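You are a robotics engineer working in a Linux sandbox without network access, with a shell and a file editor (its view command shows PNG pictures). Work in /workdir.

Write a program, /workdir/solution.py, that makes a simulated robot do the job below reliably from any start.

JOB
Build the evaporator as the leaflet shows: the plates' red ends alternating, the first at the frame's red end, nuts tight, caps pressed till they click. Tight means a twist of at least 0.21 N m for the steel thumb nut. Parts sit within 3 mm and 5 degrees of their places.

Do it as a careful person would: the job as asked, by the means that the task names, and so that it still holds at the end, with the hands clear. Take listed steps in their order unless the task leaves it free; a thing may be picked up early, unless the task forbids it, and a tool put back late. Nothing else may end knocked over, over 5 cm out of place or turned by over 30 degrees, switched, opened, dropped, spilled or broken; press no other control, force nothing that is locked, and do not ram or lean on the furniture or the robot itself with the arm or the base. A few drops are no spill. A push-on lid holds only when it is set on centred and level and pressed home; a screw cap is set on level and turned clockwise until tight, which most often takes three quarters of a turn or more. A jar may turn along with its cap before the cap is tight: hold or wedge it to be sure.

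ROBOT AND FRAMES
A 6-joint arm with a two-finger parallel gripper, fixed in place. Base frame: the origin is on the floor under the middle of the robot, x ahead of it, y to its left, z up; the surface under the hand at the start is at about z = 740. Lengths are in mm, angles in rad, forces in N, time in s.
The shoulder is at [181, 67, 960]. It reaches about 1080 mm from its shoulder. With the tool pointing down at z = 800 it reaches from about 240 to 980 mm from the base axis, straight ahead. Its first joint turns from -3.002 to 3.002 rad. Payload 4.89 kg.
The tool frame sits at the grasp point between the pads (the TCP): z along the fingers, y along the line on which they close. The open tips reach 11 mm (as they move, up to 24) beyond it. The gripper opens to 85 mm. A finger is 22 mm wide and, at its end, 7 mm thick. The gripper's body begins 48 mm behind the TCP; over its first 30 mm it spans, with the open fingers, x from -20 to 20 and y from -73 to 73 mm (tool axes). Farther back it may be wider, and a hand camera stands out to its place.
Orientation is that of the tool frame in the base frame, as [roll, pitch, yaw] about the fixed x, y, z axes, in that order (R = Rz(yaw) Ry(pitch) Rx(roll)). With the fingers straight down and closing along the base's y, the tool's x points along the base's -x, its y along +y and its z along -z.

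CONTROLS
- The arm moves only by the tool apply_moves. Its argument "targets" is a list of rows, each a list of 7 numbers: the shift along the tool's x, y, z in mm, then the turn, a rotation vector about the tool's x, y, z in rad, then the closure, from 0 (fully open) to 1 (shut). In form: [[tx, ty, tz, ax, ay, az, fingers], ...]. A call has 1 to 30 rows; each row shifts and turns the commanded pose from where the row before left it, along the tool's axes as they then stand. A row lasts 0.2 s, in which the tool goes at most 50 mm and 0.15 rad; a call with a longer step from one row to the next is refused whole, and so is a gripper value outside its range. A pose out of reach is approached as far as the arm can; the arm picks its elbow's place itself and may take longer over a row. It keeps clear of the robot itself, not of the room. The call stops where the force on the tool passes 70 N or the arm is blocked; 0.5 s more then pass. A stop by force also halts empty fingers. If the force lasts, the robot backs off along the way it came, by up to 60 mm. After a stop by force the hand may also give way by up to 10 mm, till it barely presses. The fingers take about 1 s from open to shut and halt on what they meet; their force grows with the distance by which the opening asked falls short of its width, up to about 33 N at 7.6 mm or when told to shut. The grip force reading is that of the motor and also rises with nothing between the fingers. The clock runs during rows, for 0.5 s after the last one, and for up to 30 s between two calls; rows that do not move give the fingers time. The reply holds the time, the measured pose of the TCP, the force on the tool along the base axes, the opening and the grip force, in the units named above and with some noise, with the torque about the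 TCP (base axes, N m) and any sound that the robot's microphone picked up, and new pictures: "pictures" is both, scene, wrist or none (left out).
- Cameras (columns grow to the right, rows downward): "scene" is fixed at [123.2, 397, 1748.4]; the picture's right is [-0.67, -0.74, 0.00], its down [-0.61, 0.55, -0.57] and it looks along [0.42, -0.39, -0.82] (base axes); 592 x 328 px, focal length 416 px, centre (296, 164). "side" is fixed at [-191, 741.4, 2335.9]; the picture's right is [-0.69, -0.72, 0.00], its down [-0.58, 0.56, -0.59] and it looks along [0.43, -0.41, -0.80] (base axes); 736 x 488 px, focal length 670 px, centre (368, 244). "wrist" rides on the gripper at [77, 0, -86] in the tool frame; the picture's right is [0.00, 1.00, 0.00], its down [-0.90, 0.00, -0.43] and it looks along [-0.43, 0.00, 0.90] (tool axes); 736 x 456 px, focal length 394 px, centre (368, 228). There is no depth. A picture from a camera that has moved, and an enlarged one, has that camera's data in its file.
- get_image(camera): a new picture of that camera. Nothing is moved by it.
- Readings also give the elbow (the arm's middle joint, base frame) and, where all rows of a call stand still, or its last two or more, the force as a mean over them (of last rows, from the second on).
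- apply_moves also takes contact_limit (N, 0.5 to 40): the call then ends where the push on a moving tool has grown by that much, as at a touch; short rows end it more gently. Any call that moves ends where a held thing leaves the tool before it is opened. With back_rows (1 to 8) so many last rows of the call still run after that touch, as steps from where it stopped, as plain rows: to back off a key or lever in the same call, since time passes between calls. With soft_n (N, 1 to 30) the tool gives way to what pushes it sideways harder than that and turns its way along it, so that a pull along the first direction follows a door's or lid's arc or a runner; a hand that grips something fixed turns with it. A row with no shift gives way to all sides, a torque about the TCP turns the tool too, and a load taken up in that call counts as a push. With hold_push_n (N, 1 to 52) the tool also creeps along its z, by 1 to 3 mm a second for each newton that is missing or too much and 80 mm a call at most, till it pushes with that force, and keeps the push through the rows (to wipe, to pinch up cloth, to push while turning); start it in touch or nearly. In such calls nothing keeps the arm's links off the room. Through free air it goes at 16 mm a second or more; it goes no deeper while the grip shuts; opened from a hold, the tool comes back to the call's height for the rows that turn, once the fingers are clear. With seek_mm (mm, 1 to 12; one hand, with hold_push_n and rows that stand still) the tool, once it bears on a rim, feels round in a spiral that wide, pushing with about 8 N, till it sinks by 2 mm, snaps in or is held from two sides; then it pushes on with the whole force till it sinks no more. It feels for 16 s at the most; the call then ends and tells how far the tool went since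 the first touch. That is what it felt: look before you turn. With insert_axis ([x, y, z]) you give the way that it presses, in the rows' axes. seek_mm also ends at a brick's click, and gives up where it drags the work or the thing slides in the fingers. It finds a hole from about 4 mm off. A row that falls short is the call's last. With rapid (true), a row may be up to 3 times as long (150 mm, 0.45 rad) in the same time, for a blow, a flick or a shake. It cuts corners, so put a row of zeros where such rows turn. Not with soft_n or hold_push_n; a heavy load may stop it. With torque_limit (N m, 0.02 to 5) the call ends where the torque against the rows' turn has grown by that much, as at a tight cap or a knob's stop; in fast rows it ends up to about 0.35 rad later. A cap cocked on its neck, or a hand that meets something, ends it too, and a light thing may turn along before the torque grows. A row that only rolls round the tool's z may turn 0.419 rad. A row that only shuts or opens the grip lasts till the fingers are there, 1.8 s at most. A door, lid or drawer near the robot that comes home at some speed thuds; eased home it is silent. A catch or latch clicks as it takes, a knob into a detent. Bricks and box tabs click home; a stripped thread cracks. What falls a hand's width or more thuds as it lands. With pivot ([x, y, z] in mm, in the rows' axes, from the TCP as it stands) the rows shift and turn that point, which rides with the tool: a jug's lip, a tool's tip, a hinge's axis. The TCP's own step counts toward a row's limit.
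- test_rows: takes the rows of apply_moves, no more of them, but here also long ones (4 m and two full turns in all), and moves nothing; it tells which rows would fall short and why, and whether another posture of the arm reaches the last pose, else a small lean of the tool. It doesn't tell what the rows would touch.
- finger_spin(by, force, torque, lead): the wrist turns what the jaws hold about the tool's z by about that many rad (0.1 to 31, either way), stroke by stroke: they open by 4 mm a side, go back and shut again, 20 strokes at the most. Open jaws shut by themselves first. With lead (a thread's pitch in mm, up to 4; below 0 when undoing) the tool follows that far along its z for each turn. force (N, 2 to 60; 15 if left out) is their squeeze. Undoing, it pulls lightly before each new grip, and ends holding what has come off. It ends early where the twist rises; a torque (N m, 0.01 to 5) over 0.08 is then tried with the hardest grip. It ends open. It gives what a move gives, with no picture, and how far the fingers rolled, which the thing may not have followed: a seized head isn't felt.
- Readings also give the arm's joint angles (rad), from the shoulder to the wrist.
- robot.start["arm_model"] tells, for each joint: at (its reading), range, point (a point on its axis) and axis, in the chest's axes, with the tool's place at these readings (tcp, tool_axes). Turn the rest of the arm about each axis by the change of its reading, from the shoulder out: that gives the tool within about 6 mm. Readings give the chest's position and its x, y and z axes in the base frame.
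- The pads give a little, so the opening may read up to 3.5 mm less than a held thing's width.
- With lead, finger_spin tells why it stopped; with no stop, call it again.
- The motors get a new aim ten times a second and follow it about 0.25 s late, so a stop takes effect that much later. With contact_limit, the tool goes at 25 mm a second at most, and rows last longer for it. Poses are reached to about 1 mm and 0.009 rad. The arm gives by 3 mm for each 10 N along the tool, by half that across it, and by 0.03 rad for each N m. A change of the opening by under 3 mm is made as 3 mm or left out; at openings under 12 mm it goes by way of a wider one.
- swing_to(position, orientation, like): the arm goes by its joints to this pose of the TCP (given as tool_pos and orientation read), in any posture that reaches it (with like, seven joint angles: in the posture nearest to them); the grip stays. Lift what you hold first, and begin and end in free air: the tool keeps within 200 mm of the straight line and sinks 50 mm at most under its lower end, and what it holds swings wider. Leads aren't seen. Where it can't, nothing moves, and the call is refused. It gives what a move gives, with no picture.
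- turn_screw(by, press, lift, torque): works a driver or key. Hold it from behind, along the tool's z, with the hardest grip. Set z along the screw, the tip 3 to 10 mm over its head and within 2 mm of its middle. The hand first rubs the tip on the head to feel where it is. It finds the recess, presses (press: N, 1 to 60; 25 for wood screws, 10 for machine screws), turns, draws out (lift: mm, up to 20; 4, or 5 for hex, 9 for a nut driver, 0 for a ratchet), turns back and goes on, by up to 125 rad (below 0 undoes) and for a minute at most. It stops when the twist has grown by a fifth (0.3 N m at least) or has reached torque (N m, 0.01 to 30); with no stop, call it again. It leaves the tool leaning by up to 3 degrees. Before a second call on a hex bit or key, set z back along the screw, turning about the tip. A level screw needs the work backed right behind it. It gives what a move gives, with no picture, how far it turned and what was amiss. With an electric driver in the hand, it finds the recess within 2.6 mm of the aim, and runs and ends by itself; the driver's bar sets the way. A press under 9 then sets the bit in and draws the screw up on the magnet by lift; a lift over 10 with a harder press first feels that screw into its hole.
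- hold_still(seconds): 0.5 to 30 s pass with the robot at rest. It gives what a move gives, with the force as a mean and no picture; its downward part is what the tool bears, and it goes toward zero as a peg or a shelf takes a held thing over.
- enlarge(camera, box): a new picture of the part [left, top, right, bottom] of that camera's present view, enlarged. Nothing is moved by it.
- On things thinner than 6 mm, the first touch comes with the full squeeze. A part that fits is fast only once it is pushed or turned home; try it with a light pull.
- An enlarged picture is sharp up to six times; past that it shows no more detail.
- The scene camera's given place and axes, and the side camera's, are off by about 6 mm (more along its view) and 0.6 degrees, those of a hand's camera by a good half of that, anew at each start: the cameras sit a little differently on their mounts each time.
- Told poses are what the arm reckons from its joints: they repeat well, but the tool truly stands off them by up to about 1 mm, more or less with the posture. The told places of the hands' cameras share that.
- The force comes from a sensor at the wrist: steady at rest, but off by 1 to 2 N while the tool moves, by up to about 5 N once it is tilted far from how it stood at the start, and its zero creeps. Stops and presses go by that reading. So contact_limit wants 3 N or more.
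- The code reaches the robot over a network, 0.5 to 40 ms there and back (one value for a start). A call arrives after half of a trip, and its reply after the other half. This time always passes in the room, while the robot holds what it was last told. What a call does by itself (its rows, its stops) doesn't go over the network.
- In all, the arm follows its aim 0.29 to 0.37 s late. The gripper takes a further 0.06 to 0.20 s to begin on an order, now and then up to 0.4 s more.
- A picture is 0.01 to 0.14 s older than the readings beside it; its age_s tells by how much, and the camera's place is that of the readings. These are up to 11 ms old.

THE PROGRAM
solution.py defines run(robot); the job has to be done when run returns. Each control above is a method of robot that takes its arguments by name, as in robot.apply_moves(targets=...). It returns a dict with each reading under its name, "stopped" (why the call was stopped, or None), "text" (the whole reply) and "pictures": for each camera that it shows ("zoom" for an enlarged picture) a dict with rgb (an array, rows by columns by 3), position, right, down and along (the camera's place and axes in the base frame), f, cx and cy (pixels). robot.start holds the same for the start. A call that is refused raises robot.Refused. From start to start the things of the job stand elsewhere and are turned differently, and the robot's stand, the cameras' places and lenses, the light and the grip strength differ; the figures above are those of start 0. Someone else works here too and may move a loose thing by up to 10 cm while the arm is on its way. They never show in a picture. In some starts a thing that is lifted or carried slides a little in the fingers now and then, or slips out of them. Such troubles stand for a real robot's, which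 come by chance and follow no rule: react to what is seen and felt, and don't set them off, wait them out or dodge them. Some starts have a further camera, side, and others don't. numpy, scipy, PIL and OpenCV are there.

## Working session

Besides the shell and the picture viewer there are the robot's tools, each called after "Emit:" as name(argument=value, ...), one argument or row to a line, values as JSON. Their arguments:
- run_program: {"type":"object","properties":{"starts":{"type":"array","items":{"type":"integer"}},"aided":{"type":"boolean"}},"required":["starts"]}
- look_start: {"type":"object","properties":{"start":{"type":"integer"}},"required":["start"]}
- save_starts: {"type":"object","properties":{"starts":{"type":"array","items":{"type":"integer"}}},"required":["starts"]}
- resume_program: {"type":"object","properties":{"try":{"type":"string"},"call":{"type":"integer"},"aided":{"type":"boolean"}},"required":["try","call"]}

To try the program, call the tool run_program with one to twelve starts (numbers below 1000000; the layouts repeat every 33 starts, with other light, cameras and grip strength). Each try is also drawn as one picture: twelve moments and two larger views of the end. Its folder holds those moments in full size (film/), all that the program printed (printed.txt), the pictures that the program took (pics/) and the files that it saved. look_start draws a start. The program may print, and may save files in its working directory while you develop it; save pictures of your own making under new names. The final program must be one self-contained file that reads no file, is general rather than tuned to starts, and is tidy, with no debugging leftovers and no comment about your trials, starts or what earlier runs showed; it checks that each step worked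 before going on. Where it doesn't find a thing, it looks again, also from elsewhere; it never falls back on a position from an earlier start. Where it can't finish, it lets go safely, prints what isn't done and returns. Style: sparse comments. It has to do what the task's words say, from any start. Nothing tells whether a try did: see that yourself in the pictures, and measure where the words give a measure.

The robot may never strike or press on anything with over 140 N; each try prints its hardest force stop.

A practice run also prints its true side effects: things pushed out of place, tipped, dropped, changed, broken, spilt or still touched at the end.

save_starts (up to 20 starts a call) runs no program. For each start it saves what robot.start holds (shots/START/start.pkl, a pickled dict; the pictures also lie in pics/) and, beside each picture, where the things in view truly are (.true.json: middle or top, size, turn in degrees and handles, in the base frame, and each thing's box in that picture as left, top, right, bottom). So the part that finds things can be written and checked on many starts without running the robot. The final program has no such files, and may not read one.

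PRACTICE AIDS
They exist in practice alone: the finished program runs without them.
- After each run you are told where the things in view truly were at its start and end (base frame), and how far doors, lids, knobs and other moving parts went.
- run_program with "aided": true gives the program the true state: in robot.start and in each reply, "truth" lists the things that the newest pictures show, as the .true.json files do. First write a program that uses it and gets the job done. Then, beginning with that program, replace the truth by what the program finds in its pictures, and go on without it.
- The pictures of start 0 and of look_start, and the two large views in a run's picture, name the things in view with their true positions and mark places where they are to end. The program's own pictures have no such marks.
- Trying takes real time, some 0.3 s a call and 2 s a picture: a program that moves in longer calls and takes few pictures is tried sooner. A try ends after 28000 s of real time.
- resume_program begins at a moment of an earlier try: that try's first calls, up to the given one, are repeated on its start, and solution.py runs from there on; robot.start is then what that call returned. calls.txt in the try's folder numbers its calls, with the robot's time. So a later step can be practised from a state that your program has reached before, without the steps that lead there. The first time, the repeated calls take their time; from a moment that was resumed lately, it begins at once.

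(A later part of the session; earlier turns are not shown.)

View /workdir/m2.png

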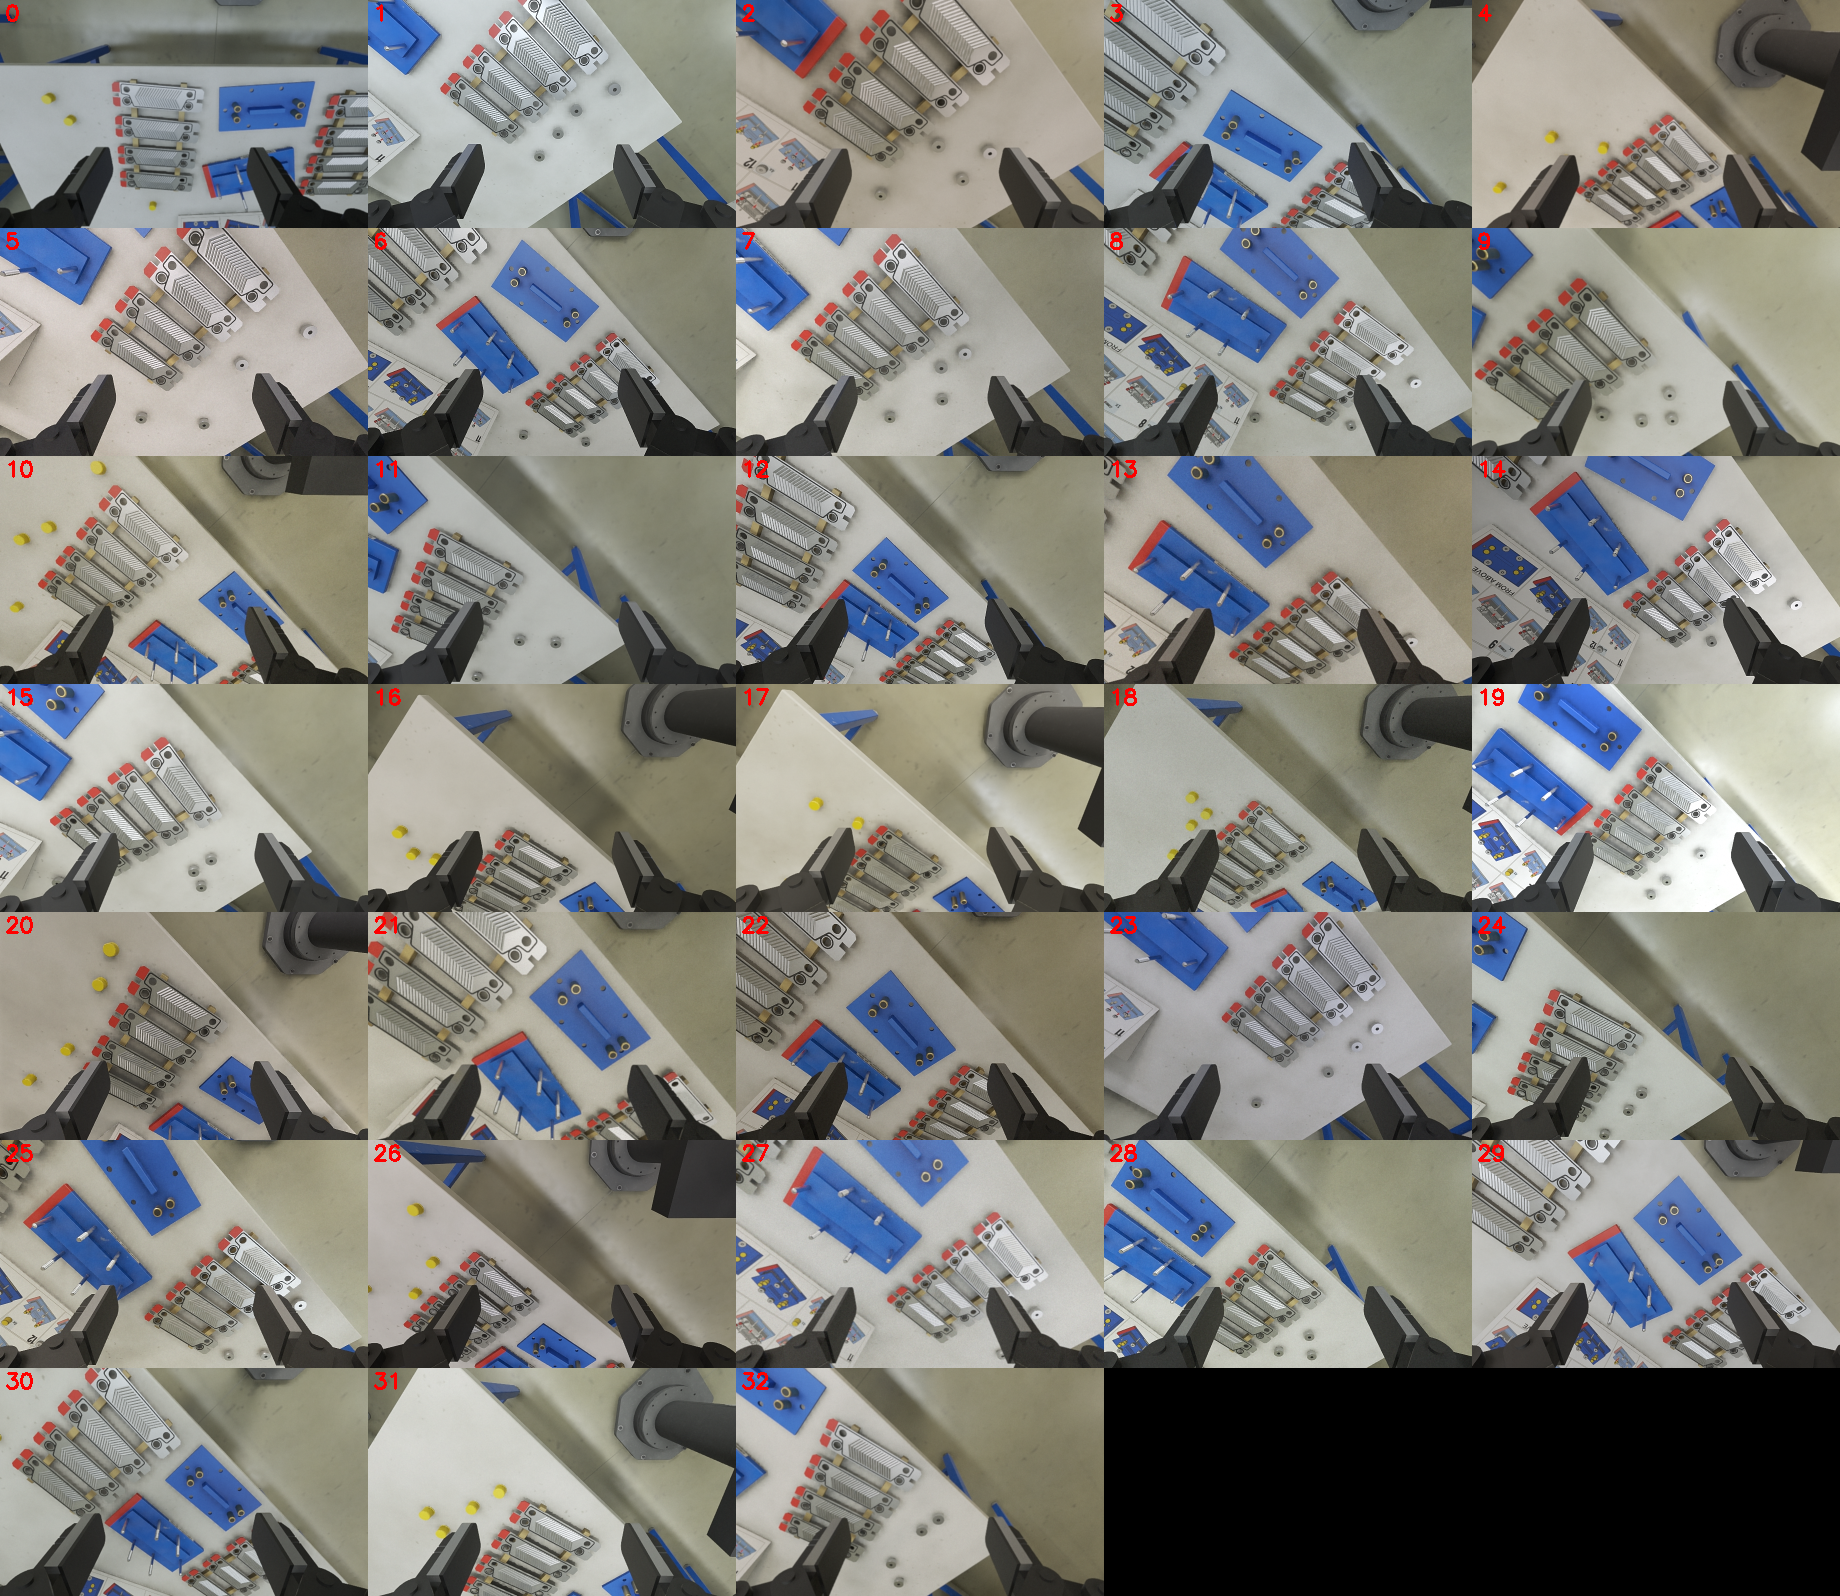

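```bash
cd /workdir && mkdir -p src && cat > src/a_arm.py <<'EOF'
"""Builds the plate evaporator: channel plates, pressure plate, thumb nuts and port caps."""
import cv2
import numpy as np
from scipy.ndimage import gaussian_filter1d
from scipy.optimize import least_squares
from scipy.spatial.transform import Rotation

TABLE = 740.0
UP = np.array([0.0, 0.0, 1.0])
FULL_GAP = 85.3


class Failed(Exception):
    pass


# ---------------------------------------------------------------- geometry

def vec(*a):
    return np.array(a, float)


def norm(v):
    return float(np.linalg.norm(v))


def unit(v):
    return v / np.maximum(np.linalg.norm(v, axis=-1, keepdims=True), 1e-9)


def rotv(v):
    return Rotation.from_rotvec(v).as_matrix()


def turn_of(R):
    return Rotation.from_matrix(R).as_rotvec()


def rotz(a):
    return rotv(a * UP)


def wrap(a):
    return (a + np.pi) % (2 * np.pi) - np.pi


def down(yaw, pitch=0.0):
    """Tool axes with the fingers down; the camera looks towards yaw, and pitch swings the tips that way."""
    return rotz(yaw) @ rotv([0, -pitch, 0]) @ np.diag([-1.0, 1.0, -1.0])


class Pose:
    def __init__(self, t, R=np.eye(3)):
        self.t, self.R = np.array(t, float), R

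    def __matmul__(self, other):
        return Pose(self.at(other.t), self.R @ other.R)

    def at(self, points):
        return np.asarray(points, float) @ self.R.T + self.t

    def inv(self):
        return Pose(-self.R.T @ self.t, self.R.T)

    def shifted(self, by):
        return Pose(self.t + by, self.R)

    @property
    def yaw(self):
        return float(np.arctan2(self.R[1, 0], self.R[0, 0]))


def flat(x, y, z, yaw=0.0):
    return Pose([x, y, z], rotz(yaw))


def tip_reach(gap):
    """How far the fingertips stand beyond the TCP at an opening."""
    return np.sqrt(57.15 ** 2 - (gap / 2 - 5.2) ** 2) - 33.1


# ---------------------------------------------------------------- the arm

class Arm:
    WRIST_BACK, WRIST_LINK, WRIST_SIDE, STRETCH, ROLL_LIMIT = 242.0, 100.0, 134.0, 813.0, 2.98

    def __init__(self, robot):
        self.robot, self.read = robot, robot.start
        chest = Pose(self.read["chest position"], np.array(self.read["chest axes"], float).T)
        self.base = chest.at(self.read["arm_model"]["point"][0])
        self.closure = float(np.clip(1 - self.gap / FULL_GAP, 0, 1))
        self.aim = self.pose
        self.sounds = []

    @property
    def pose(self):
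        return Pose(self.read["tool_pos"], Rotation.from_euler("xyz", self.read["orientation"]).as_matrix())

    @property
    def gap(self):
        return self.read["finger_gap"]

    @property
    def force(self):
        return np.array(self.read.get("mean force", self.read["force"]), float)

    def bearing(self, point):
        d = point - self.base
        return float(np.arctan2(d[1], d[0]))

    def wrist(self, point, z):
        """The wrist's centre, and the axes that the last joint's angle is counted from."""
        centre = point - self.WRIST_BACK * z
        a = self.bearing(centre) - np.arcsin(min(1.0, self.WRIST_SIDE / norm((centre - self.base)[:2])))
        side = vec(-np.sin(a), np.cos(a), 0)
        out = unit(np.cross(z, side))
        return centre, out, np.cross(out, z), side

    def roll(self, pose):
        _, out, across, _ = self.wrist(pose.t, pose.R[:, 2])
        return float(np.arctan2(pose.R[:, 0] @ across, -pose.R[:, 0] @ out))

    def rolled(self, point, z, roll):
        _, out, across, _ = self.wrist(point, z)
        x = across * np.sin(roll) - out * np.cos(roll)
        return Pose(point, np.column_stack([x, np.cross(z, x), z]))

    def forearm_end(self, pose):
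        centre, out, _, side = self.wrist(pose.t, pose.R[:, 2])
        return centre - self.WRIST_LINK * out - self.WRIST_SIDE * side

    def reaches(self, pose):
        d = self.forearm_end(pose) - self.base
        return norm(d) < self.STRETCH and norm(d[:2]) > 230 and abs(self.roll(pose)) < self.ROLL_LIMIT

    def note(self, reply):
        self.read = reply
        self.sounds += [str(v) for k, v in reply.items() if "sound" in k or "hear" in k]

    def rows(self, rows, **options):
        """Runs rows; tells whether all of them ran in full."""
        rows = [[float(v) for v in row] for row in rows]
        for i in range(0, len(rows), 30):
            self.note(self.robot.apply_moves(targets=rows[i:i + 30], **options))
            if self.read["stopped"] or any(k.startswith("out of reach") for k in self.read):
                return False
        return True

    def leg(self, start, goal, step):
        """Rows along a straight line, with the last joint turning evenly so that it stays in range."""
        z0, z1, r0, r1 = start.R[:, 2], goal.R[:, 2], self.roll(start), self.roll(goal)
        n = int(max(1, np.ceil(norm(goal.t - start.t) / step)))
        while True:
            path = [self.rolled(start.t + (goal.t - start.t) * s, unit(z0 + (z1 - z0) * s), r0 + (r1 - r0) * s)
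                    for s in np.arange(1, n) / n]
            steps = [a.inv() @ b for a, b in zip([start] + path, path + [goal])]
            rows = [[*s.t, *turn_of(s.R), self.closure] for s in steps]
            most = max(norm(row[3:6]) for row in rows)
            if most < 0.145:
                return rows
            n = max(n + 1, int(n * most / 0.145))

    def move(self, *goals, step=45.0, gap=None, rest=1, **options):
        if gap is not None:
            self.closure = float(np.clip(1 - gap / FULL_GAP, 0, 1))
        start = self.aim
        rows = [row for a, b in zip((start,) + goals, goals) for row in self.leg(a, b, step)]
        done = self.rows(rows + [[0] * 6 + [self.closure]] * rest, **options)
        goal, now = goals[-1], self.pose
        if not done and "contact_limit" in options and len(goals) == 1:
            way = unit(goal.t - start.t)
            self.aim = Pose(start.t + way * (way @ (now.t - start.t)), goal.R)
        elif not done:
            self.aim = now
        elif options:
            self.aim = goal
        else:
            self.aim = Pose((goal.t + now.t) / 2, rotv(0.3 * turn_of(now.R @ goal.R.T)) @ goal.R)
        return done

    def settle(self, goal, **options):
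        """Moves, and repeats the move until the reading agrees with the goal."""
        for slack in (0.4, 0.5, 0.6, 0.7, 0.8, 0.9):
            if not self.move(goal, **options):
                return False
            now = self.pose
            if norm((now.t - goal.t)[:2]) < slack and abs(turn_of(now.R @ goal.R.T)[2]) < 0.0055:
                break
        return True

    def grip(self, gap):
        self.closure = float(np.clip(1 - gap / FULL_GAP, 0, 1))
        self.rows([[0] * 6 + [self.closure]] * 3)

    def spin(self, **options):
        self.note(self.robot.finger_spin(**options))
        self.aim, self.closure = self.pose, float(1 - self.gap / FULL_GAP)

EOF
cat > dev/dbg.py <<'EOF'
import time, pickle
def show(a,tag=''):
    r=a.read
    print(tag,'t',r['time_s'],r['tool_pos'],r['orientation'],'F',r['force'],'T',r['wrist_torque'],'gap',r['finger_gap'],r['finger_force'],'q6',r['joint angles'][6],(r['stopped'] or '')[:150],{k:v for k,v in r.items() if not k.startswith('stopped') and k not in ('time_s','tool_pos','orientation','force','wrist_torque','finger_gap','finger_force','stopped','text','pictures','truth','chest position','chest axes','elbow','arm_model','joint angles',"joints allow a turn about the tool's z of")})
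def snap(a,name,boxes=(),cam='wrist'):
    r=a.robot.get_image(camera=cam); L=[r]
    for b in boxes: L.append(a.robot.enlarge(camera=cam,box=[int(v) for v in b]))
    pickle.dump((a.read,L),open(name+'.pkl','wb'))
    return r
def truth(robot,tag):
    r=robot.get_image(camera='scene')
    T=r.get('truth') or []
    if isinstance(T,dict): T=T.get('things',T)
    print(tag,[(t['name'][:10],t['centre'],t['yaw']) for t in T if 'nut' in t['name'] or 'press' in t['name'] or 'frame' in t['name']])
EOF
grep -n "finger_spin\|get_image" runs/010_start0/calls.txt | head -20; head -5 runs/010_start0/calls.txt | cut -c1-200;  sed -n 225,235p runs/010_start0/calls.txt | cut -c1-200
```

```text
3:3 5.5 s get_image
17:17 22.4 s get_image
21:21 29.3 s get_image
24:24 35.4 s get_image
35:35 52.4 s get_image
39:39 59.1 s get_image
42:42 66.0 s get_image
51:51 77.3 s get_image
55:55 83.9 s get_image
58:58 90.0 s get_image
72:72 110.2 s get_image
76:76 116.6 s get_image
79:79 123.5 s get_image
88:88 135.6 s get_image
92:92 141.8 s get_image
95:95 147.9 s get_image
106:106 164.9 s get_image
110:110 170.7 s get_image
113:113 177.6 s get_image
121:121 188.1 s get_image
1 2.3 s apply_moves
2 5.5 s apply_moves
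3 5.5 s get_image
4 7.0 s apply_moves
5 8.0 s apply_moves
225 500.5 s enlarge
226 502.6 s apply_moves
227 567.9 s finger_spin
228 568.0 s get_image
229 569.4 s apply_moves
230 570.8 s apply_moves
231 571.7 s apply_moves
232 573.9 s apply_moves
233 574.7 s apply_moves
234 575.6 s apply_moves
235 576.4 s apply_moves
```

```bash
cd /workdir && cat > dev/e9.py <<'EOF'
def stroke(a,S,z,ang,limit,rate=0.38):
    t=time.time()
    a.move(a.rolled(vec(S[0],S[1],z),-UP,-ang/2),gap=36)
    a.settle(a.rolled(vec(S[0],S[1],z),-UP,-ang/2))
    a.closure=1.0
    n=int(round(ang/rate)); q=a.read['joint angles'][6]
    a.grip(0)
    ok=a.rows([[0,0,0,0,0,ang/n,1]]*n,torque_limit=limit)
    show(a,'stroke %.2f (%.1fs)'%(a.read['joint angles'][6]-q,time.time()-t))
    a.aim=a.pose
    a.grip(36)
    return ok
def run(robot):
    a=Arm(robot)
    F=flat(672.39,-93.12,0,np.radians(-74.92))
    a.move(a.aim.shifted([0,0,60]),step=25)
    studs=[(-33,-46),(33,46),(33,-46),(-33,46)]
    x,y=830,405
    R=down(0.3)
    a.move(Pose([x,y,880],R),gap=47); show(a,'far')
    print(a.roll(a.pose),a.reaches(a.pose),norm(a.forearm_end(a.pose)-a.base))
    snap(a,'hand_scene',cam='scene'); 
    a.move(Pose([x,y,790],R)); a.settle(Pose([x,y,743+tip_reach(27)],R))
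    a.grip(0); show(a,'grip')
    a.move(Pose([x,y,880],R),step=25)
    S=F.at([*studs[3],0])
    a.move(a.rolled(S+[0,0,880],-UP,-1.9))
    a.settle(a.rolled(S+[0,0,821+6+tip_reach(27)],-UP,-1.9))
    a.move(a.rolled(S+[0,0,830],-UP,-1.9),step=3,contact_limit=5); show(a,'down')
    z=a.pose.t[2]
    for i in range(7):
        stroke(a,S,z,3.8,0.15); z-=0.76
    truth(robot,'nut4')
    for k,(s,z,n) in enumerate([(studs[1],830,2),(studs[2],830,2),(studs[0],828.5,1),(studs[1],828.5,1),(studs[2],828.5,1),(studs[3],828.5,1)]+[(s,828.3,3) for s in studs]*2):
        a.move(a.aim.shifted([0,0,35]),step=25)
        S=F.at([*s,0])
        a.move(a.rolled(S+[0,0,863],-UP,-1.9 if k<2 else -1.0),gap=40)
        for i in range(n):
            if not stroke(a,S,z,3.8 if k<2 else 2.0,0.15 if k<2 else 0.3,0.38 if k<2 else 0.1): break
        truth(robot,'after %s'%(s,))
    a.move(a.aim.shifted([0,0,60]),step=25)
    snap(a,'end')
EOF
cat src/a_arm.py dev/dbg.py dev/e9.py > solution.py
```

```text
(no output)
```

Emit:
resume_program(
  try="runs/010_start0",
  call=228,
  aided=true,
)

```text
start 0: the program ran to its end; ended at 1070 s after 268 calls; force stops 0; side effects: none; picture: runs/011_start0/film.png
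truly, at the start (base frame, mm): evaporator frame middle [672.0, -93.0, 780.0], turned -75.0 degrees; channel plate middle [465.0, 155.0, 756.0], turned -89.0 degrees; channel plate middle [446.0, -332.0, 756.0], turned -95.0 degrees; channel plate middle [548.0, 155.0, 756.0], turned -89.0 degrees; channel plate middle [529.0, -337.0, 756.0], turned -96.0 degrees; channel plate middle [631.0, 155.0, 756.0], turned -89.0 degrees; channel plate middle [612.0, -343.0, 756.0], turned -95.0 degrees; channel plate middle [714.0, 155.0, 756.0], turned -89.0 degrees; channel plate middle [695.0, -348.0, 756.0], turned -96.0 degrees; blue pressure plate middle [475.0, -86.0, 756.0], turned -86.0 degrees; steel thumb nut middle [544.0, 369.0, 748.0], turned -76.0 degrees; steel thumb nut middle [598.0, 291.0, 748.0], turned -84.0 degrees; steel thumb nut middle [643.0, 359.0, 748.0], turned -44.0 degrees; steel thumb nut middle [830.0, 405.0, 748.0], turned -66.0 degrees; yellow port cap middle [452.0, -581.0, 749.0], turned 139.0 degrees; yellow port cap middle [624.0, -499.0, 749.0], turned -95.0 degrees
truly, at the end (base frame, mm): evaporator frame middle [672.0, -93.0, 780.0], turned -75.0 degrees; blue pressure plate middle [672.0, -93.0, 811.0], turned -75.0 degrees; steel thumb nut middle [636.0, -137.0, 808.0], turned 2.0 degrees; steel thumb nut middle [619.0, -73.0, 809.0], turned 25.0 degrees; steel thumb nut middle [725.0, -113.0, 809.0], turned 110.0 degrees; steel thumb nut middle [708.0, -49.0, 809.0], turned 14.0 degrees; yellow port cap middle [799.0, -367.0, 749.0], turned -31.0 degrees; evaporator leaflet middle [929.0, -75.0, 873.0], turned -86.0 degrees; plate rest middle [590.0, 155.0, 747.0], turned -90.0 degrees; plate rest middle [571.0, -340.0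, 747.0], turned -94.0 degrees
, -75.0), ('steel thum', [636.0, -137.0, 809.0], 113.0), ('steel thum', [619.0, -73.0, 809.0], 28.0), ('steel thum', [725.0, -113.0, 809.0], 172.0), ('steel thum', [708.0, -49.0, 811.0], -2.0)]
stroke 0.20 (3.2s) t 997.8 [619.4, -73.2, 828.5] [3.138, -0.005, -2.714] F [-0.9, -0.4, 1.2] T [0.12, -0.13, -0.26] gap 26.4 32.4 q6 -0.798 stopped in row 4: the torque grew by the amount asked; the commanded pose is now the measured one {}
after (-33, -46) [('evaporator', [672.0, -93.0, 780.0], -75.0), ('blue press', [672.0, -93.0, 811.0], -75.0), ('steel thum', [636.0, -137.0, 809.0], 113.0), ('steel thum', [619.0, -73.0, 809.0], 25.0), ('steel thum', [725.0, -113.0, 809.0], 173.0), ('steel thum', [708.0, -49.0, 811.0], -2.0)]
stroke 1.22 (7.3s) t 1010.2 [725.1, -113.2, 828.1] [3.14, 0.0, 2.559] F [0.4, -0.4, 1.0] T [0.17, -0.12, -0.21] gap 26.9 32.4 q6 0.213 stopped in row 13: the torque grew by the amount asked; the commanded pose is now the measured one {}
after (33, 46) [('evaporator', [672.0, -93.0, 780.0], -75.0), ('blue press', [672.0, -93.0, 811.0], -75.0), ('steel thum', [636.0, -137.0, 809.0], 113.0), ('steel thum', [619.0, -73.0, 809.0], 25.0), ('steel thum', [725.0, -113.0, 809.0], 110.0), ('steel thum', [708.0, -49.0, 811.0], -2.0)]
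stroke 1.90 (6.8s) t 1024.9 [636.2, -137.7, 828.1] [-3.141, 0.0, 1.785] F [-0.6, -0.6, 0.5] T [0.08, -0.02, -0.1] gap 27.5 32.8 q6 0.894 stopped in row 20: the torque grew by the amount asked; the commanded pose is now the measured one {}
after (33, -46) [('evaporator', [672.0, -93.0, 780.0], -75.0), ('blue press', [672.0, -93.0, 811.0], -75.0), ('steel thum', [636.0, -137.0, 808.0], 2.0), ('steel thum', [619.0, -73.0, 809.0], 25.0), ('steel thum', [725.0, -113.0, 809.0], 110.0), ('steel thum', [708.0, -49.0, 811.0], -2.0)]
stroke 2.00 (6.5s) t 1040.2 [707.7, -49.5, 827.9] [3.141, -0.002, 1.859] F [-2.2, -2.9, 1.5] T [0.06, -0.08, 0.04] gap 27.2 32.8 q6 0.998  {}
stroke 2.00 (7.0s) t 1054.8 [707.7, -49.7, 827.4] [3.14, 0.0, 1.859] F [-2.8, -2.6, 0.4] T [0.04, -0.05, 0.04] gap 27.5 32.7 q6 0.998  {}
stroke 2.00 (5.4s) t 1067.6 [707.8, -49.4, 828.5] [-3.14, 0.001, 1.855] F [-3.3, -2.4, 1.1] T [0.03, -0.13, 0.04] gap 28.0 33.0 q6 1.004  {}
after (-33, 46) [('evaporator', [672.0, -93.0, 780.0], -75.0), ('blue press', [672.0, -93.0, 811.0], -75.0), ('steel thum', [636.0, -137.0, 808.0], 2.0), ('steel thum', [619.0, -73.0, 809.0], 25.0), ('steel thum', [725.0, -113.0, 809.0], 110.0), ('steel thum', [708.0, -49.0, 809.0], 14.0)]
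```

```bash
cd /workdir; cut -c1-330 runs/011_start0/printed.txt
```

```text
far t 575.4 [828.8, 405.1, 879.0] [-3.14, 0.003, -2.836] F [0.3, 0.2, 0.4] T [-0.04, 0.03, 0.0] gap 46.7 0.1 q6 0.026  {}
0.024903723131973306 True 774.7762275448272
grip t 580.4 [830.2, 405.1, 766.1] [-3.14, 0.0, -2.847] F [-0.8, 0.2, 1.7] T [-0.06, -0.1, 0.01] gap 27.5 32.5 q6 0.035  {'mean force': [-0.39, -0.01, 1.15]}
down t 590.7 [707.9, -48.8, 845.3] [3.142, 0.002, -1.529] F [-2.0, 0.4, 1.6] T [0.0, 0.08, 0.01] gap 27.5 33.0 q6 -1.897 stopped in row 4: the force on the tool changed by as much as was asked; the commanded pose now lies on the row's line, as far along as the tool got {}
stroke 0.77 (3.6s) t 596.0 [709.1, -49.4, 846.8] [-3.141, 0.0, -2.297] F [0.1, -0.2, 3.0] T [-0.07, -0.06, 0.01] gap 0.0 23.2 q6 -1.129 stopped in row 3: the held thing left the tool; the commanded pose is now the measured one {}
stroke 0.75 (3.5s) t 604.9 [707.7, -49.5, 846.7] [-3.141, 0.0, -2.272] F [0.0, 0.3, 1.2] T [-0.06, 0.01, 0.04] gap 0.0 25.9 q6 -1.154 stopped in row 4: the held thing left the tool; the commanded pose is now the measured one {}
stroke 1.00 (4.3s) t 616.7 [708.6, -49.5, 846.5] [3.14, 0.0, -2.525] F [-0.2, -0.2, 1.1] T [0.02, -0.02, -0.01] gap 0.0 26.5 q6 -0.901 stopped in row 5: the held thing left the tool; the commanded pose is now the measured one {}
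stroke 3.80 (5.5s) t 629.4 [707.6, -49.2, 842.7] [3.14, -0.004, 0.958] F [-2.5, 1.6, 0.6] T [-0.02, -0.06, 0.04] gap 27.5 32.6 q6 1.899  {}
stroke 3.80 (5.7s) t 642.5 [707.5, -49.2, 841.9] [-3.14, -0.003, 0.955] F [-2.7, 2.2, 1.1] T [-0.11, -0.11, 0.03] gap 27.5 33.4 q6 1.902  {}
stroke 3.80 (6.0s) t 656.0 [707.7, -49.0, 841.1] [-3.138, 0.005, 0.958] F [-1.8, 1.2, 0.0] T [0.18, 0.13, 0.03] gap 27.5 32.8 q6 1.902  {}
stroke 3.80 (5.9s) t 669.4 [707.7, -49.1, 840.2] [-3.14, 0.0, 0.958] F [-4.6, 0.2, 0.5] T [0.06, 0.14, 0.04] gap 27.2 33.0 q6 1.899  {}
nut4 [('evaporator', [672.0, -93.0, 780.0], -75.0), ('blue press', [672.0, -93.0, 812.0], -75.0), ('steel thum', [636.0, -137.0, 812.0], -74.0), ('steel thum', [619.0, -73.0, 810.0], 118.0), ('steel thum', [725.0, -113.0, 812.0], -28.0), ('steel thum', [708.0, -49.0, 812.0], 97.0)]
stroke 3.80 (6.7s) t 687.5 [724.8, -112.9, 829.3] [-3.142, 0.002, 0.871] F [-2.2, -2.7, -0.2] T [-0.01, -0.04, 0.03] gap 27.5 32.6 q6 1.904  {}
stroke 3.80 (8.1s) t 702.1 [724.9, -112.6, 829.1] [-3.14, -0.002, 0.876] F [-2.2, 1.1, 1.5] T [0.06, -0.03, 0.03] gap 27.5 33.1 q6 1.897  {}
after (33, 46) [('evaporator', [672.0, -93.0, 780.0], -75.0), ('blue press', [673.0, -93.0, 812.0], -75.0), ('steel thum', [636.0, -137.0, 812.0], -74.0), ('steel thum', [619.0, -73.0, 810.0], 118.0), ('steel thum', [725.0, -113.0, 810.0], -104.0), ('steel thum', [708.0, -49.0, 812.0], 97.0)]
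stroke 3.80 (6.3s) t 717.4 [636.4, -136.7, 829.1] [-3.138, 0.003, 0.782] F [-2.5, 1.9, 1.1] T [0.15, 0.07, 0.04] gap 27.5 32.7 q6 1.901  {}
stroke 3.80 (6.8s) t 730.4 [636.3, -136.7, 829.0] [-3.142, 0.002, 0.775] F [-1.8, 2.3, 0.9] T [0.1, 0.24, 0.05] gap 27.5 33.0 q6 1.906  {}
after (33, -46) [('evaporator', [672.0, -93.0, 780.0], -75.0), ('blue press', [673.0, -93.0, 812.0], -75.0), ('steel thum', [636.0, -137.0, 810.0], -149.0), ('steel thum', [619.0, -73.0, 810.0], 118.0), ('steel thum', [725.0, -113.0, 810.0], -104.0), ('steel thum', [708.0, -49.0, 812.0], 97.0)]
stroke 2.01 (7.7s) t 748.5 [619.0, -74.4, 828.8] [3.14, -0.004, 1.766] F [-3.0, -2.5, 1.4] T [-0.04, -0.02, 0.04] gap 27.5 32.9 q6 1.002  {}
after (-33, -46) [('evaporator', [672.0, -93.0, 780.0], -75.0), ('blue press', [673.0, -93.0, 812.0], -75.0), ('steel thum', [636.0, -137.0, 810.0], -149.0), ('steel thum', [619.0, -73.0, 810.0], 3.0), ('steel thum', [725.0, -113.0, 810.0], -104.0), ('steel thum', [708.0, -49.0, 812.0], 97.0)]
stroke 2.00 (7.5s) t 764.6 [725.0, -113.6, 828.3] [3.14, 0.0, 1.772] F [-2.7, -2.2, 0.5] T [-0.02, -0.07, 0.04] gap 26.9 32.9 q6 1.0  {}
after (33, 46) [('evaporator', [672.0, -93.0, 780.0], -75.0), ('blue press', [673.0, -93.0, 812.0], -75.0), ('steel thum', [636.0, -137.0, 810.0], -149.0), ('steel thum', [619.0, -73.0, 810.0], 3.0), ('steel thum', [725.0, -113.0, 810.0], 141.0), ('steel thum', [708.0, -49.0, 812.0], 97.0)]
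stroke 2.00 (8.0s) t 780.3 [636.1, -137.8, 827.6] [3.14, 0.0, 1.678] F [-3.0, -2.9, 0.6] T [0.06, -0.02, 0.06] gap 26.4 32.6 q6 1.0  {}
after (33, -46) [('evaporator', [672.0, -93.0, 780.0], -75.0), ('blue press', [673.0, -93.0, 812.0], -75.0), ('steel thum', [636.0, -137.0, 810.0], 96.0), ('steel thum', [619.0, -73.0, 810.0], 3.0), ('steel thum', [725.0, -113.0, 810.0], 141.0), ('steel thum', [708.0, -49.0, 812.0], 97.0)]
stroke 2.00 (6.7s) t 796.6 [707.5, -49.1, 828.8] [-3.138, -0.005, 1.861] F [-5.8, 0.4, 1.2] T [0.02, -0.09, 0.04] gap 28.0 32.6 q6 0.997  {}
after (-33, 46) [('evaporator', [672.0, -93.0, 780.0], -75.0), ('blue press', [673.0, -93.0, 812.0], -75.0), ('steel thum', [636.0, -137.0, 810.0], 96.0), ('steel thum', [619.0, -73.0, 810.0], 3.0), ('steel thum', [725.0, -113.0, 810.0], 141.0), ('steel thum', [708.0, -49.0, 812.0], -17.0)]
stroke 2.00 (7.8s) t 813.9 [618.8, -73.8, 827.8] [3.142, -0.003, 1.766] F [-3.1, -2.2, 0.5] T [-0.06, -0.06, 0.04] gap 26.9 32.9 q6 1.004  {}
stroke 2.00 (7.1s) t 826.3 [618.9, -73.8, 827.6] [-3.138, 0.0, 1.777] F [-2.2, -3.1, 0.7] T [0.02, -0.08, 0.06] gap 26.9 33.1 q6 0.995  {}
stroke 2.00 (7.9s) t 841.5 [618.9, -74.1, 828.4] [-3.141, 0.002, 1.775] F [-2.7, -2.2, 0.2] T [-0.13, 0.11, 0.14] gap 26.9 32.8 q6 0.995  {}
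after (-33, -46) [('evaporator', [672.0, -93.0, 780.0], -75.0), ('blue press', [672.0, -93.0, 812.0], -75.0), ('steel thum', [636.0, -137.0, 810.0], 96.0), ('steel thum', [619.0, -73.0, 809.0], 28.0), ('steel thum', [725.0, -113.0, 810.0], 141.0), ('steel thum', [708.0, -49.0, 812.0], -17.0)]
stroke 2.00 (8.4s) t 860.6 [724.8, -112.9, 828.0] [-3.14, 0.002, 1.773] F [-0.6, -0.1, 1.5] T [0.07, -0.11, 0.06] gap 26.9 33.2 q6 1.0  {}
stroke 2.00 (9.0s) t 877.9 [724.9, -113.3, 827.5] [-3.138, 0.002, 1.775] F [-1.8, -2.4, 0.6] T [0.04, -0.04, 0.13] gap 27.5 32.8 q6 1.0  {}
stroke 2.00 (8.5s) t 893.7 [724.9, -113.8, 828.6] [3.136, 0.004, 1.779] F [-2.8, -2.8, 1.7] T [0.08, 0.04, 0.18] gap 26.9 32.7 q6 0.993  {}
after (33, 46) [('evaporator', [672.0, -93.0, 780.0], -75.0), ('blue press', [672.0, -93.0, 811.0], -75.0), ('steel thum', [636.0, -137.0, 810.0], 96.0), ('steel thum', [619.0, -73.0, 809.0], 28.0), ('steel thum', [725.0, -113.0, 809.0], 172.0), ('steel thum', [708.0, -49.0, 812.0], -17.0)]
stroke 2.00 (6.7s) t 908.6 [636.1, -137.4, 828.0] [3.142, 0.0, 1.677] F [-3.0, -2.6, 1.2] T [0.05, -0.11, 0.05] gap 27.2 32.7 q6 1.002  {}
stroke 1.99 (7.8s) t 925.1 [635.9, -137.3, 827.8] [-3.14, 0.002, 1.681] F [-0.2, -0.1, 1.4] T [-0.01, -0.05, 0.02] gap 27.5 32.6 q6 1.0  {}
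stroke 2.00 (7.0s) t 937.5 [636.1, -137.5, 827.5] [3.14, 0.004, 1.675] F [-2.3, -2.4, 1.5] T [0.04, 0.0, 0.04] gap 28.0 33.0 q6 1.004  {}
after (33, -46) [('evaporator', [672.0, -93.0, 780.0], -75.0), ('blue press', [672.0, -93.0, 811.0], -75.0), ('steel thum', [636.0, -137.0, 809.0], 113.0), ('steel thum', [619.0, -73.0, 809.0], 28.0), ('steel thum', [725.0, -113.0, 809.0], 172.0), ('steel thum', [708.0, -49.0, 812.0], -17.0)]
stroke 2.00 (5.9s) t 953.6 [707.7, -50.4, 828.4] [3.138, 0.0, 1.855] F [0.1, -4.8, 0.8] T [0.09, -0.12, 0.04] gap 27.5 33.2 q6 1.0  {}
stroke 1.99 (7.1s) t 971.7 [707.4, -49.4, 827.7] [-3.14, 0.002, 1.861] F [-0.4, 0.0, 0.7] T [-0.01, -0.06, 0.05] gap 27.2 33.0 q6 0.997  {}
stroke 2.00 (6.8s) t 986.4 [707.7, -50.1, 827.7] [3.14, 0.004, 1.857] F [-2.6, -3.0, 0.3] T [0.05, -0.08, 0.04] gap 26.4 33.1 q6 1.0  {}
after (-33, 46) [('evaporator', [672.0, -93.0, 780.0], -75.0), ('blue press', [672.0, -93.0, 811.0], -75.0), ('steel thum', [636.0, -137.0, 809.0], 113.0), ('steel thum', [619.0, -73.0, 809.0], 28.0), ('steel thum', [725.0, -113.0, 809.0], 172.0), ('steel thum', [708.0, -49.0, 811.0], -2.0)]
stroke 0.20 (3.2s) t 997.8 [619.4, -73.2, 828.5] [3.138, -0.005, -2.714] F [-0.9, -0.4, 1.2] T [0.12, -0.13, -0.26] gap 26.4 32.4 q6 -0.798 stopped in row 4: the torque grew by the amount asked; the commanded pose is now the measured one {}
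after (-33, -46) [('evaporator', [672.0, -93.0, 780.0], -75.0), ('blue press', [672.0, -93.0, 811.0], -75.0), ('steel thum', [636.0, -137.0, 809.0], 113.0), ('steel thum', [619.0, -73.0, 809.0], 25.0), ('steel thum', [725.0, -113.0, 809.0], 173.0), ('steel thum', [708.0, -49.0, 811.0], -2.0)]
stroke 1.22 (7.3s) t 1010.2 [725.1, -113.2, 828.1] [3.14, 0.0, 2.559] F [0.4, -0.4, 1.0] T [0.17, -0.12, -0.21] gap 26.9 32.4 q6 0.213 stopped in row 13: the torque grew by the amount asked; the commanded pose is now the measured one {}
after (33, 46) [('evaporator', [672.0, -93.0, 780.0], -75.0), ('blue press', [672.0, -93.0, 811.0], -75.0), ('steel thum', [636.0, -137.0, 809.0], 113.0), ('steel thum', [619.0, -73.0, 809.0], 25.0), ('steel thum', [725.0, -113.0, 809.0], 110.0), ('steel thum', [708.0, -49.0, 811.0], -2.0)]
stroke 1.90 (6.8s) t 1024.9 [636.2, -137.7, 828.1] [-3.141, 0.0, 1.785] F [-0.6, -0.6, 0.5] T [0.08, -0.02, -0.1] gap 27.5 32.8 q6 0.894 stopped in row 20: the torque grew by the amount asked; the commanded pose is now the measured one {}
after (33, -46) [('evaporator', [672.0, -93.0, 780.0], -75.0), ('blue press', [672.0, -93.0, 811.0], -75.0), ('steel thum', [636.0, -137.0, 808.0], 2.0), ('steel thum', [619.0, -73.0, 809.0], 25.0), ('steel thum', [725.0, -113.0, 809.0], 110.0), ('steel thum', [708.0, -49.0, 811.0], -2.0)]
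stroke 2.00 (6.5s) t 1040.2 [707.7, -49.5, 827.9] [3.141, -0.002, 1.859] F [-2.2, -2.9, 1.5] T [0.06, -0.08, 0.04] gap 27.2 32.8 q6 0.998  {}
stroke 2.00 (7.0s) t 1054.8 [707.7, -49.7, 827.4] [3.14, 0.0, 1.859] F [-2.8, -2.6, 0.4] T [0.04, -0.05, 0.04] gap 27.5 32.7 q6 0.998  {}
stroke 2.00 (5.4s) t 1067.6 [707.8, -49.4, 828.5] [-3.14, 0.001, 1.855] F [-3.3, -2.4, 1.1] T [0.03, -0.13, 0.04] gap 28.0 33.0 q6 1.004  {}
after (-33, 46) [('evaporator', [672.0, -93.0, 780.0], -75.0), ('blue press', [672.0, -93.0, 811.0], -75.0), ('steel thum', [636.0, -137.0, 808.0], 2.0), ('steel thum', [619.0, -73.0, 809.0], 25.0), ('steel thum', [725.0, -113.0, 809.0], 110.0), ('steel thum', [708.0, -49.0, 809.0], 14.0)]
```

```bash
cd /workdir && cat > dev/e10.py <<'EOF'
def tighten(a,S,goal,n=12,step=0.2):
    a.move(a.rolled(S+[0,0,863],-UP,-1.5),gap=38)
    a.settle(a.rolled(S+[0,0,828],-UP,-1.5))
    t0=a.read['wrist_torque'][2]
    a.grip(0); T=[a.read['wrist_torque'][2]]; q=a.read['joint angles'][6]
    for i in range(n):
        a.rows([[0,0,0,0,0,step/2,1]]*2)
        T.append(a.read['wrist_torque'][2])
        if T[-1]-t0>goal or a.read['stopped']: break
    print('   ',t0,T,round(a.read['joint angles'][6]-q,2),a.read['stopped'],a.sounds)
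    a.aim=a.pose
    a.grip(38)
    a.move(a.aim.shifted([0,0,35]),step=25)
def run(robot):
    a=Arm(robot)
    F=flat(672.39,-93.12,0,np.radians(-74.92))
    studs=[(-33,46),(33,-46),(-33,-46),(33,46)]
    for k in range(3):
        for s in studs:
            print(s); tighten(a,F.at([*s,0]),0.33,15)
        truth(robot,'round')
    R=down(0.26)
    for (x,y),s in [((452.2,-581),(69,-13.5)),((624,-499),(69,13.5))]:
        a.move(Pose([*a.aim.t[:2],880],R),gap=42)
        a.move(Pose([x,y,880],R)); a.move(Pose([x,y,790],R)); a.settle(Pose([x,y,749+tip_reach(21)],R))
        a.grip(0); a.move(Pose([x,y,880],R),step=25)
        S=F.at([*s,0])
        a.move(Pose(S+[0,0,880],R)); a.settle(Pose(S+[0,0,864],R))
        a.move(Pose(S+[0,0,849],R),step=3,contact_limit=8); show(a,'down')
        for i in range(14):
            a.rows([[0,0,1.4,0,0,0,1],[0]*6+[1],[0]*6+[1]]); show(a,'push')
            if a.force[2]>32 or len(a.read['text'].split('\n'))>15: print(a.read['text'])
            if a.force[2]>32: break
        snap(a,'cap%d'%s[1],[(268,230,468,354)])
        a.aim=a.pose
        a.grip(34); a.move(a.aim.shifted([0,0,40]),step=20)
        snap(a,'capafter%d'%s[1],[(268,180,468,304)])
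    print(a.sounds)
EOF
cat src/a_arm.py dev/dbg.py dev/e10.py > solution.py; tail -2 runs/011_start0/calls.txt
```

```text
495 1070.5 s apply_moves
496 1070.5 s get_image
```

Emit:
resume_program(
  try="runs/011_start0",
  call=496,
  aided=true,
)

```text
start 0: the program ran to its end; ended at 1336 s after 211 calls; force stops 0; side effects: none; picture: runs/012_start0/film.png
truly, at the start (base frame, mm): evaporator frame middle [672.0, -93.0, 780.0], turned -75.0 degrees; channel plate middle [465.0, 155.0, 756.0], turned -89.0 degrees; channel plate middle [446.0, -332.0, 756.0], turned -95.0 degrees; channel plate middle [548.0, 155.0, 756.0], turned -89.0 degrees; channel plate middle [529.0, -337.0, 756.0], turned -96.0 degrees; channel plate middle [631.0, 155.0, 756.0], turned -89.0 degrees; channel plate middle [612.0, -343.0, 756.0], turned -95.0 degrees; channel plate middle [714.0, 155.0, 756.0], turned -89.0 degrees; channel plate middle [695.0, -348.0, 756.0], turned -96.0 degrees; blue pressure plate middle [475.0, -86.0, 756.0], turned -86.0 degrees; steel thumb nut middle [544.0, 369.0, 748.0], turned -76.0 degrees; steel thumb nut middle [598.0, 291.0, 748.0], turned -84.0 degrees; steel thumb nut middle [643.0, 359.0, 748.0], turned -44.0 degrees; steel thumb nut middle [830.0, 405.0, 748.0], turned -66.0 degrees; yellow port cap middle [452.0, -581.0, 749.0], turned 139.0 degrees; yellow port cap middle [624.0, -499.0, 749.0], turned -95.0 degrees
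truly, at the end (base frame, mm): evaporator frame middle [672.0, -93.0, 780.0], turned -75.0 degrees; channel plate middle [672.0, -92.0, 781.0], turned -75.0 degrees; channel plate middle [672.0, -94.0, 785.0], turned 105.0 degrees; channel plate middle [673.0, -94.0, 777.0], turned 105.0 degrees; blue pressure plate middle [672.0, -93.0, 811.0], turned -75.0 degrees; steel thumb nut middle [636.0, -137.0, 808.0], turned -68.0 degrees; steel thumb nut middle [619.0, -73.0, 808.0], turned -84.0 degrees; steel thumb nut middle [725.0, -113.0, 808.0], turned -1.0 degrees; steel thumb nut middle [708.0, -49.0, 808.0], turned 61.0 degrees; yellow port cap middle [677.0, -164.0, 820.0], turned 135.0 degrees; yellow port cap middle [799.0, -367.0, 749.0], turned -31.0 degrees; evaporator leaflet middle [929.0, -75.0, 873.0], turned -86.0 degrees; plate rest middle [571.0, -340.0, 747.0], turned -94.0 degrees; plate rest middle [590.0, 155.0, 747.0], turned -90.0 degrees
.5, 2.4, 26.4] T [0.17, -0.01, 0.04] gap 21.1 32.4 q6 -0.728  {'mean force': [-6.45, 2.28, 26.38]}
push t 1297.9 [677.9, -163.4, 840.5] [-3.141, 0.004, -2.885] F [-5.9, 2.1, 26.6] T [0.22, 0.0, 0.03] gap 21.1 32.3 q6 -0.728  {'mean force': [-6.48, 2.34, 26.51]}
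down t 1319.6 [703.8, -156.1, 850.7] [3.142, 0.002, -2.882] F [-0.8, -0.1, 3.9] T [0.05, -0.05, 0.01] gap 0.0 23.4 q6 -0.702  {}
push t 1320.9 [703.8, -156.0, 850.7] [-3.14, 0.003, -2.882] F [-2.2, 0.5, 8.1] T [0.03, -0.11, 0.0] gap 0.0 22.7 q6 -0.702  {'mean force': [-1.85, 0.54, 7.99]}
push t 1322.1 [703.8, -156.0, 850.7] [-3.14, 0.003, -2.882] F [-2.3, 1.0, 10.5] T [-0.02, -0.03, 0.02] gap 0.0 23.0 q6 -0.702  {'mean force': [-2.42, 0.74, 10.5]}
push t 1323.3 [703.8, -156.0, 850.7] [-3.14, 0.003, -2.882] F [-2.9, 1.5, 12.8] T [-0.03, -0.03, 0.01] gap 0.0 23.3 q6 -0.702  {'mean force': [-2.93, 1.02, 12.66]}
push t 1324.6 [703.8, -156.0, 850.7] [-3.14, 0.003, -2.882] F [-3.7, 1.5, 17.4] T [0.03, 0.04, 0.02] gap 0.0 23.2 q6 -0.702  {'mean force': [-3.91, 1.44, 16.82]}
push t 1325.8 [703.8, -156.0, 850.7] [-3.14, 0.003, -2.882] F [-4.5, 1.8, 19.0] T [0.04, -0.01, 0.0] gap 0.0 23.3 q6 -0.702  {'mean force': [-4.42, 1.72, 19.03]}
push t 1327.0 [703.8, -156.0, 850.6] [-3.14, 0.003, -2.882] F [-4.7, 1.9, 20.9] T [0.05, 0.04, 0.01] gap 0.0 23.4 q6 -0.702  {'mean force': [-4.87, 1.95, 21.17]}
push t 1328.3 [703.8, -156.0, 850.6] [-3.137, 0.004, -2.881] F [-5.7, 2.2, 25.6] T [0.08, 0.07, 0.01] gap 0.0 23.2 q6 -0.702  {'mean force': [-5.83, 2.33, 25.4]}
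push t 1329.5 [703.8, -156.0, 850.6] [-3.137, 0.004, -2.881] F [-6.5, 2.5, 28.0] T [0.08, 0.04, 0.02] gap 0.0 23.1 q6 -0.702  {'mean force': [-6.32, 2.53, 27.58]}
push t 1330.7 [703.8, -156.0, 850.6] [-3.137, 0.004, -2.881] F [-7.5, 2.8, 31.9] T [0.09, 0.08, 0.04] gap 0.0 23.2 q6 -0.702  {'mean force': [-7.23, 3.01, 31.71]}
push t 1332.0 [703.8, -156.0, 850.6] [-3.137, 0.005, -2.881] F [-7.7, 3.3, 33.7] T [0.08, 0.13, 0.03] gap 0.0 23.0 q6 -0.702  {'mean force': [-7.71, 3.27, 33.93]}
time_s: 1332.0
tool_pos: [703.8, -156.0, 850.6]
orientation: [-3.137, 0.005, -2.881]
force: [-7.7, 3.3, 33.7]
mean force: [-7.71, 3.27, 33.93]
wrist_torque: [0.08, 0.13, 0.03]
finger_gap: 0.0
finger_force: 23.0
joint angles: [-0.442, 0.567, 0.0, 1.62, 2.194, 1.571, -0.702]
elbow: [270.2, -91.1, 1318.0]
joints allow a turn about the tool's z of: [3.665, -2.269]
chest position: [-0.8, 0.1, 960.2]
chest axes: [[1.0, 0.0, 0.0009], [0.0, 1.0, -0.0002], [-0.0009, 0.0002, 1.0]]
['snap']
```

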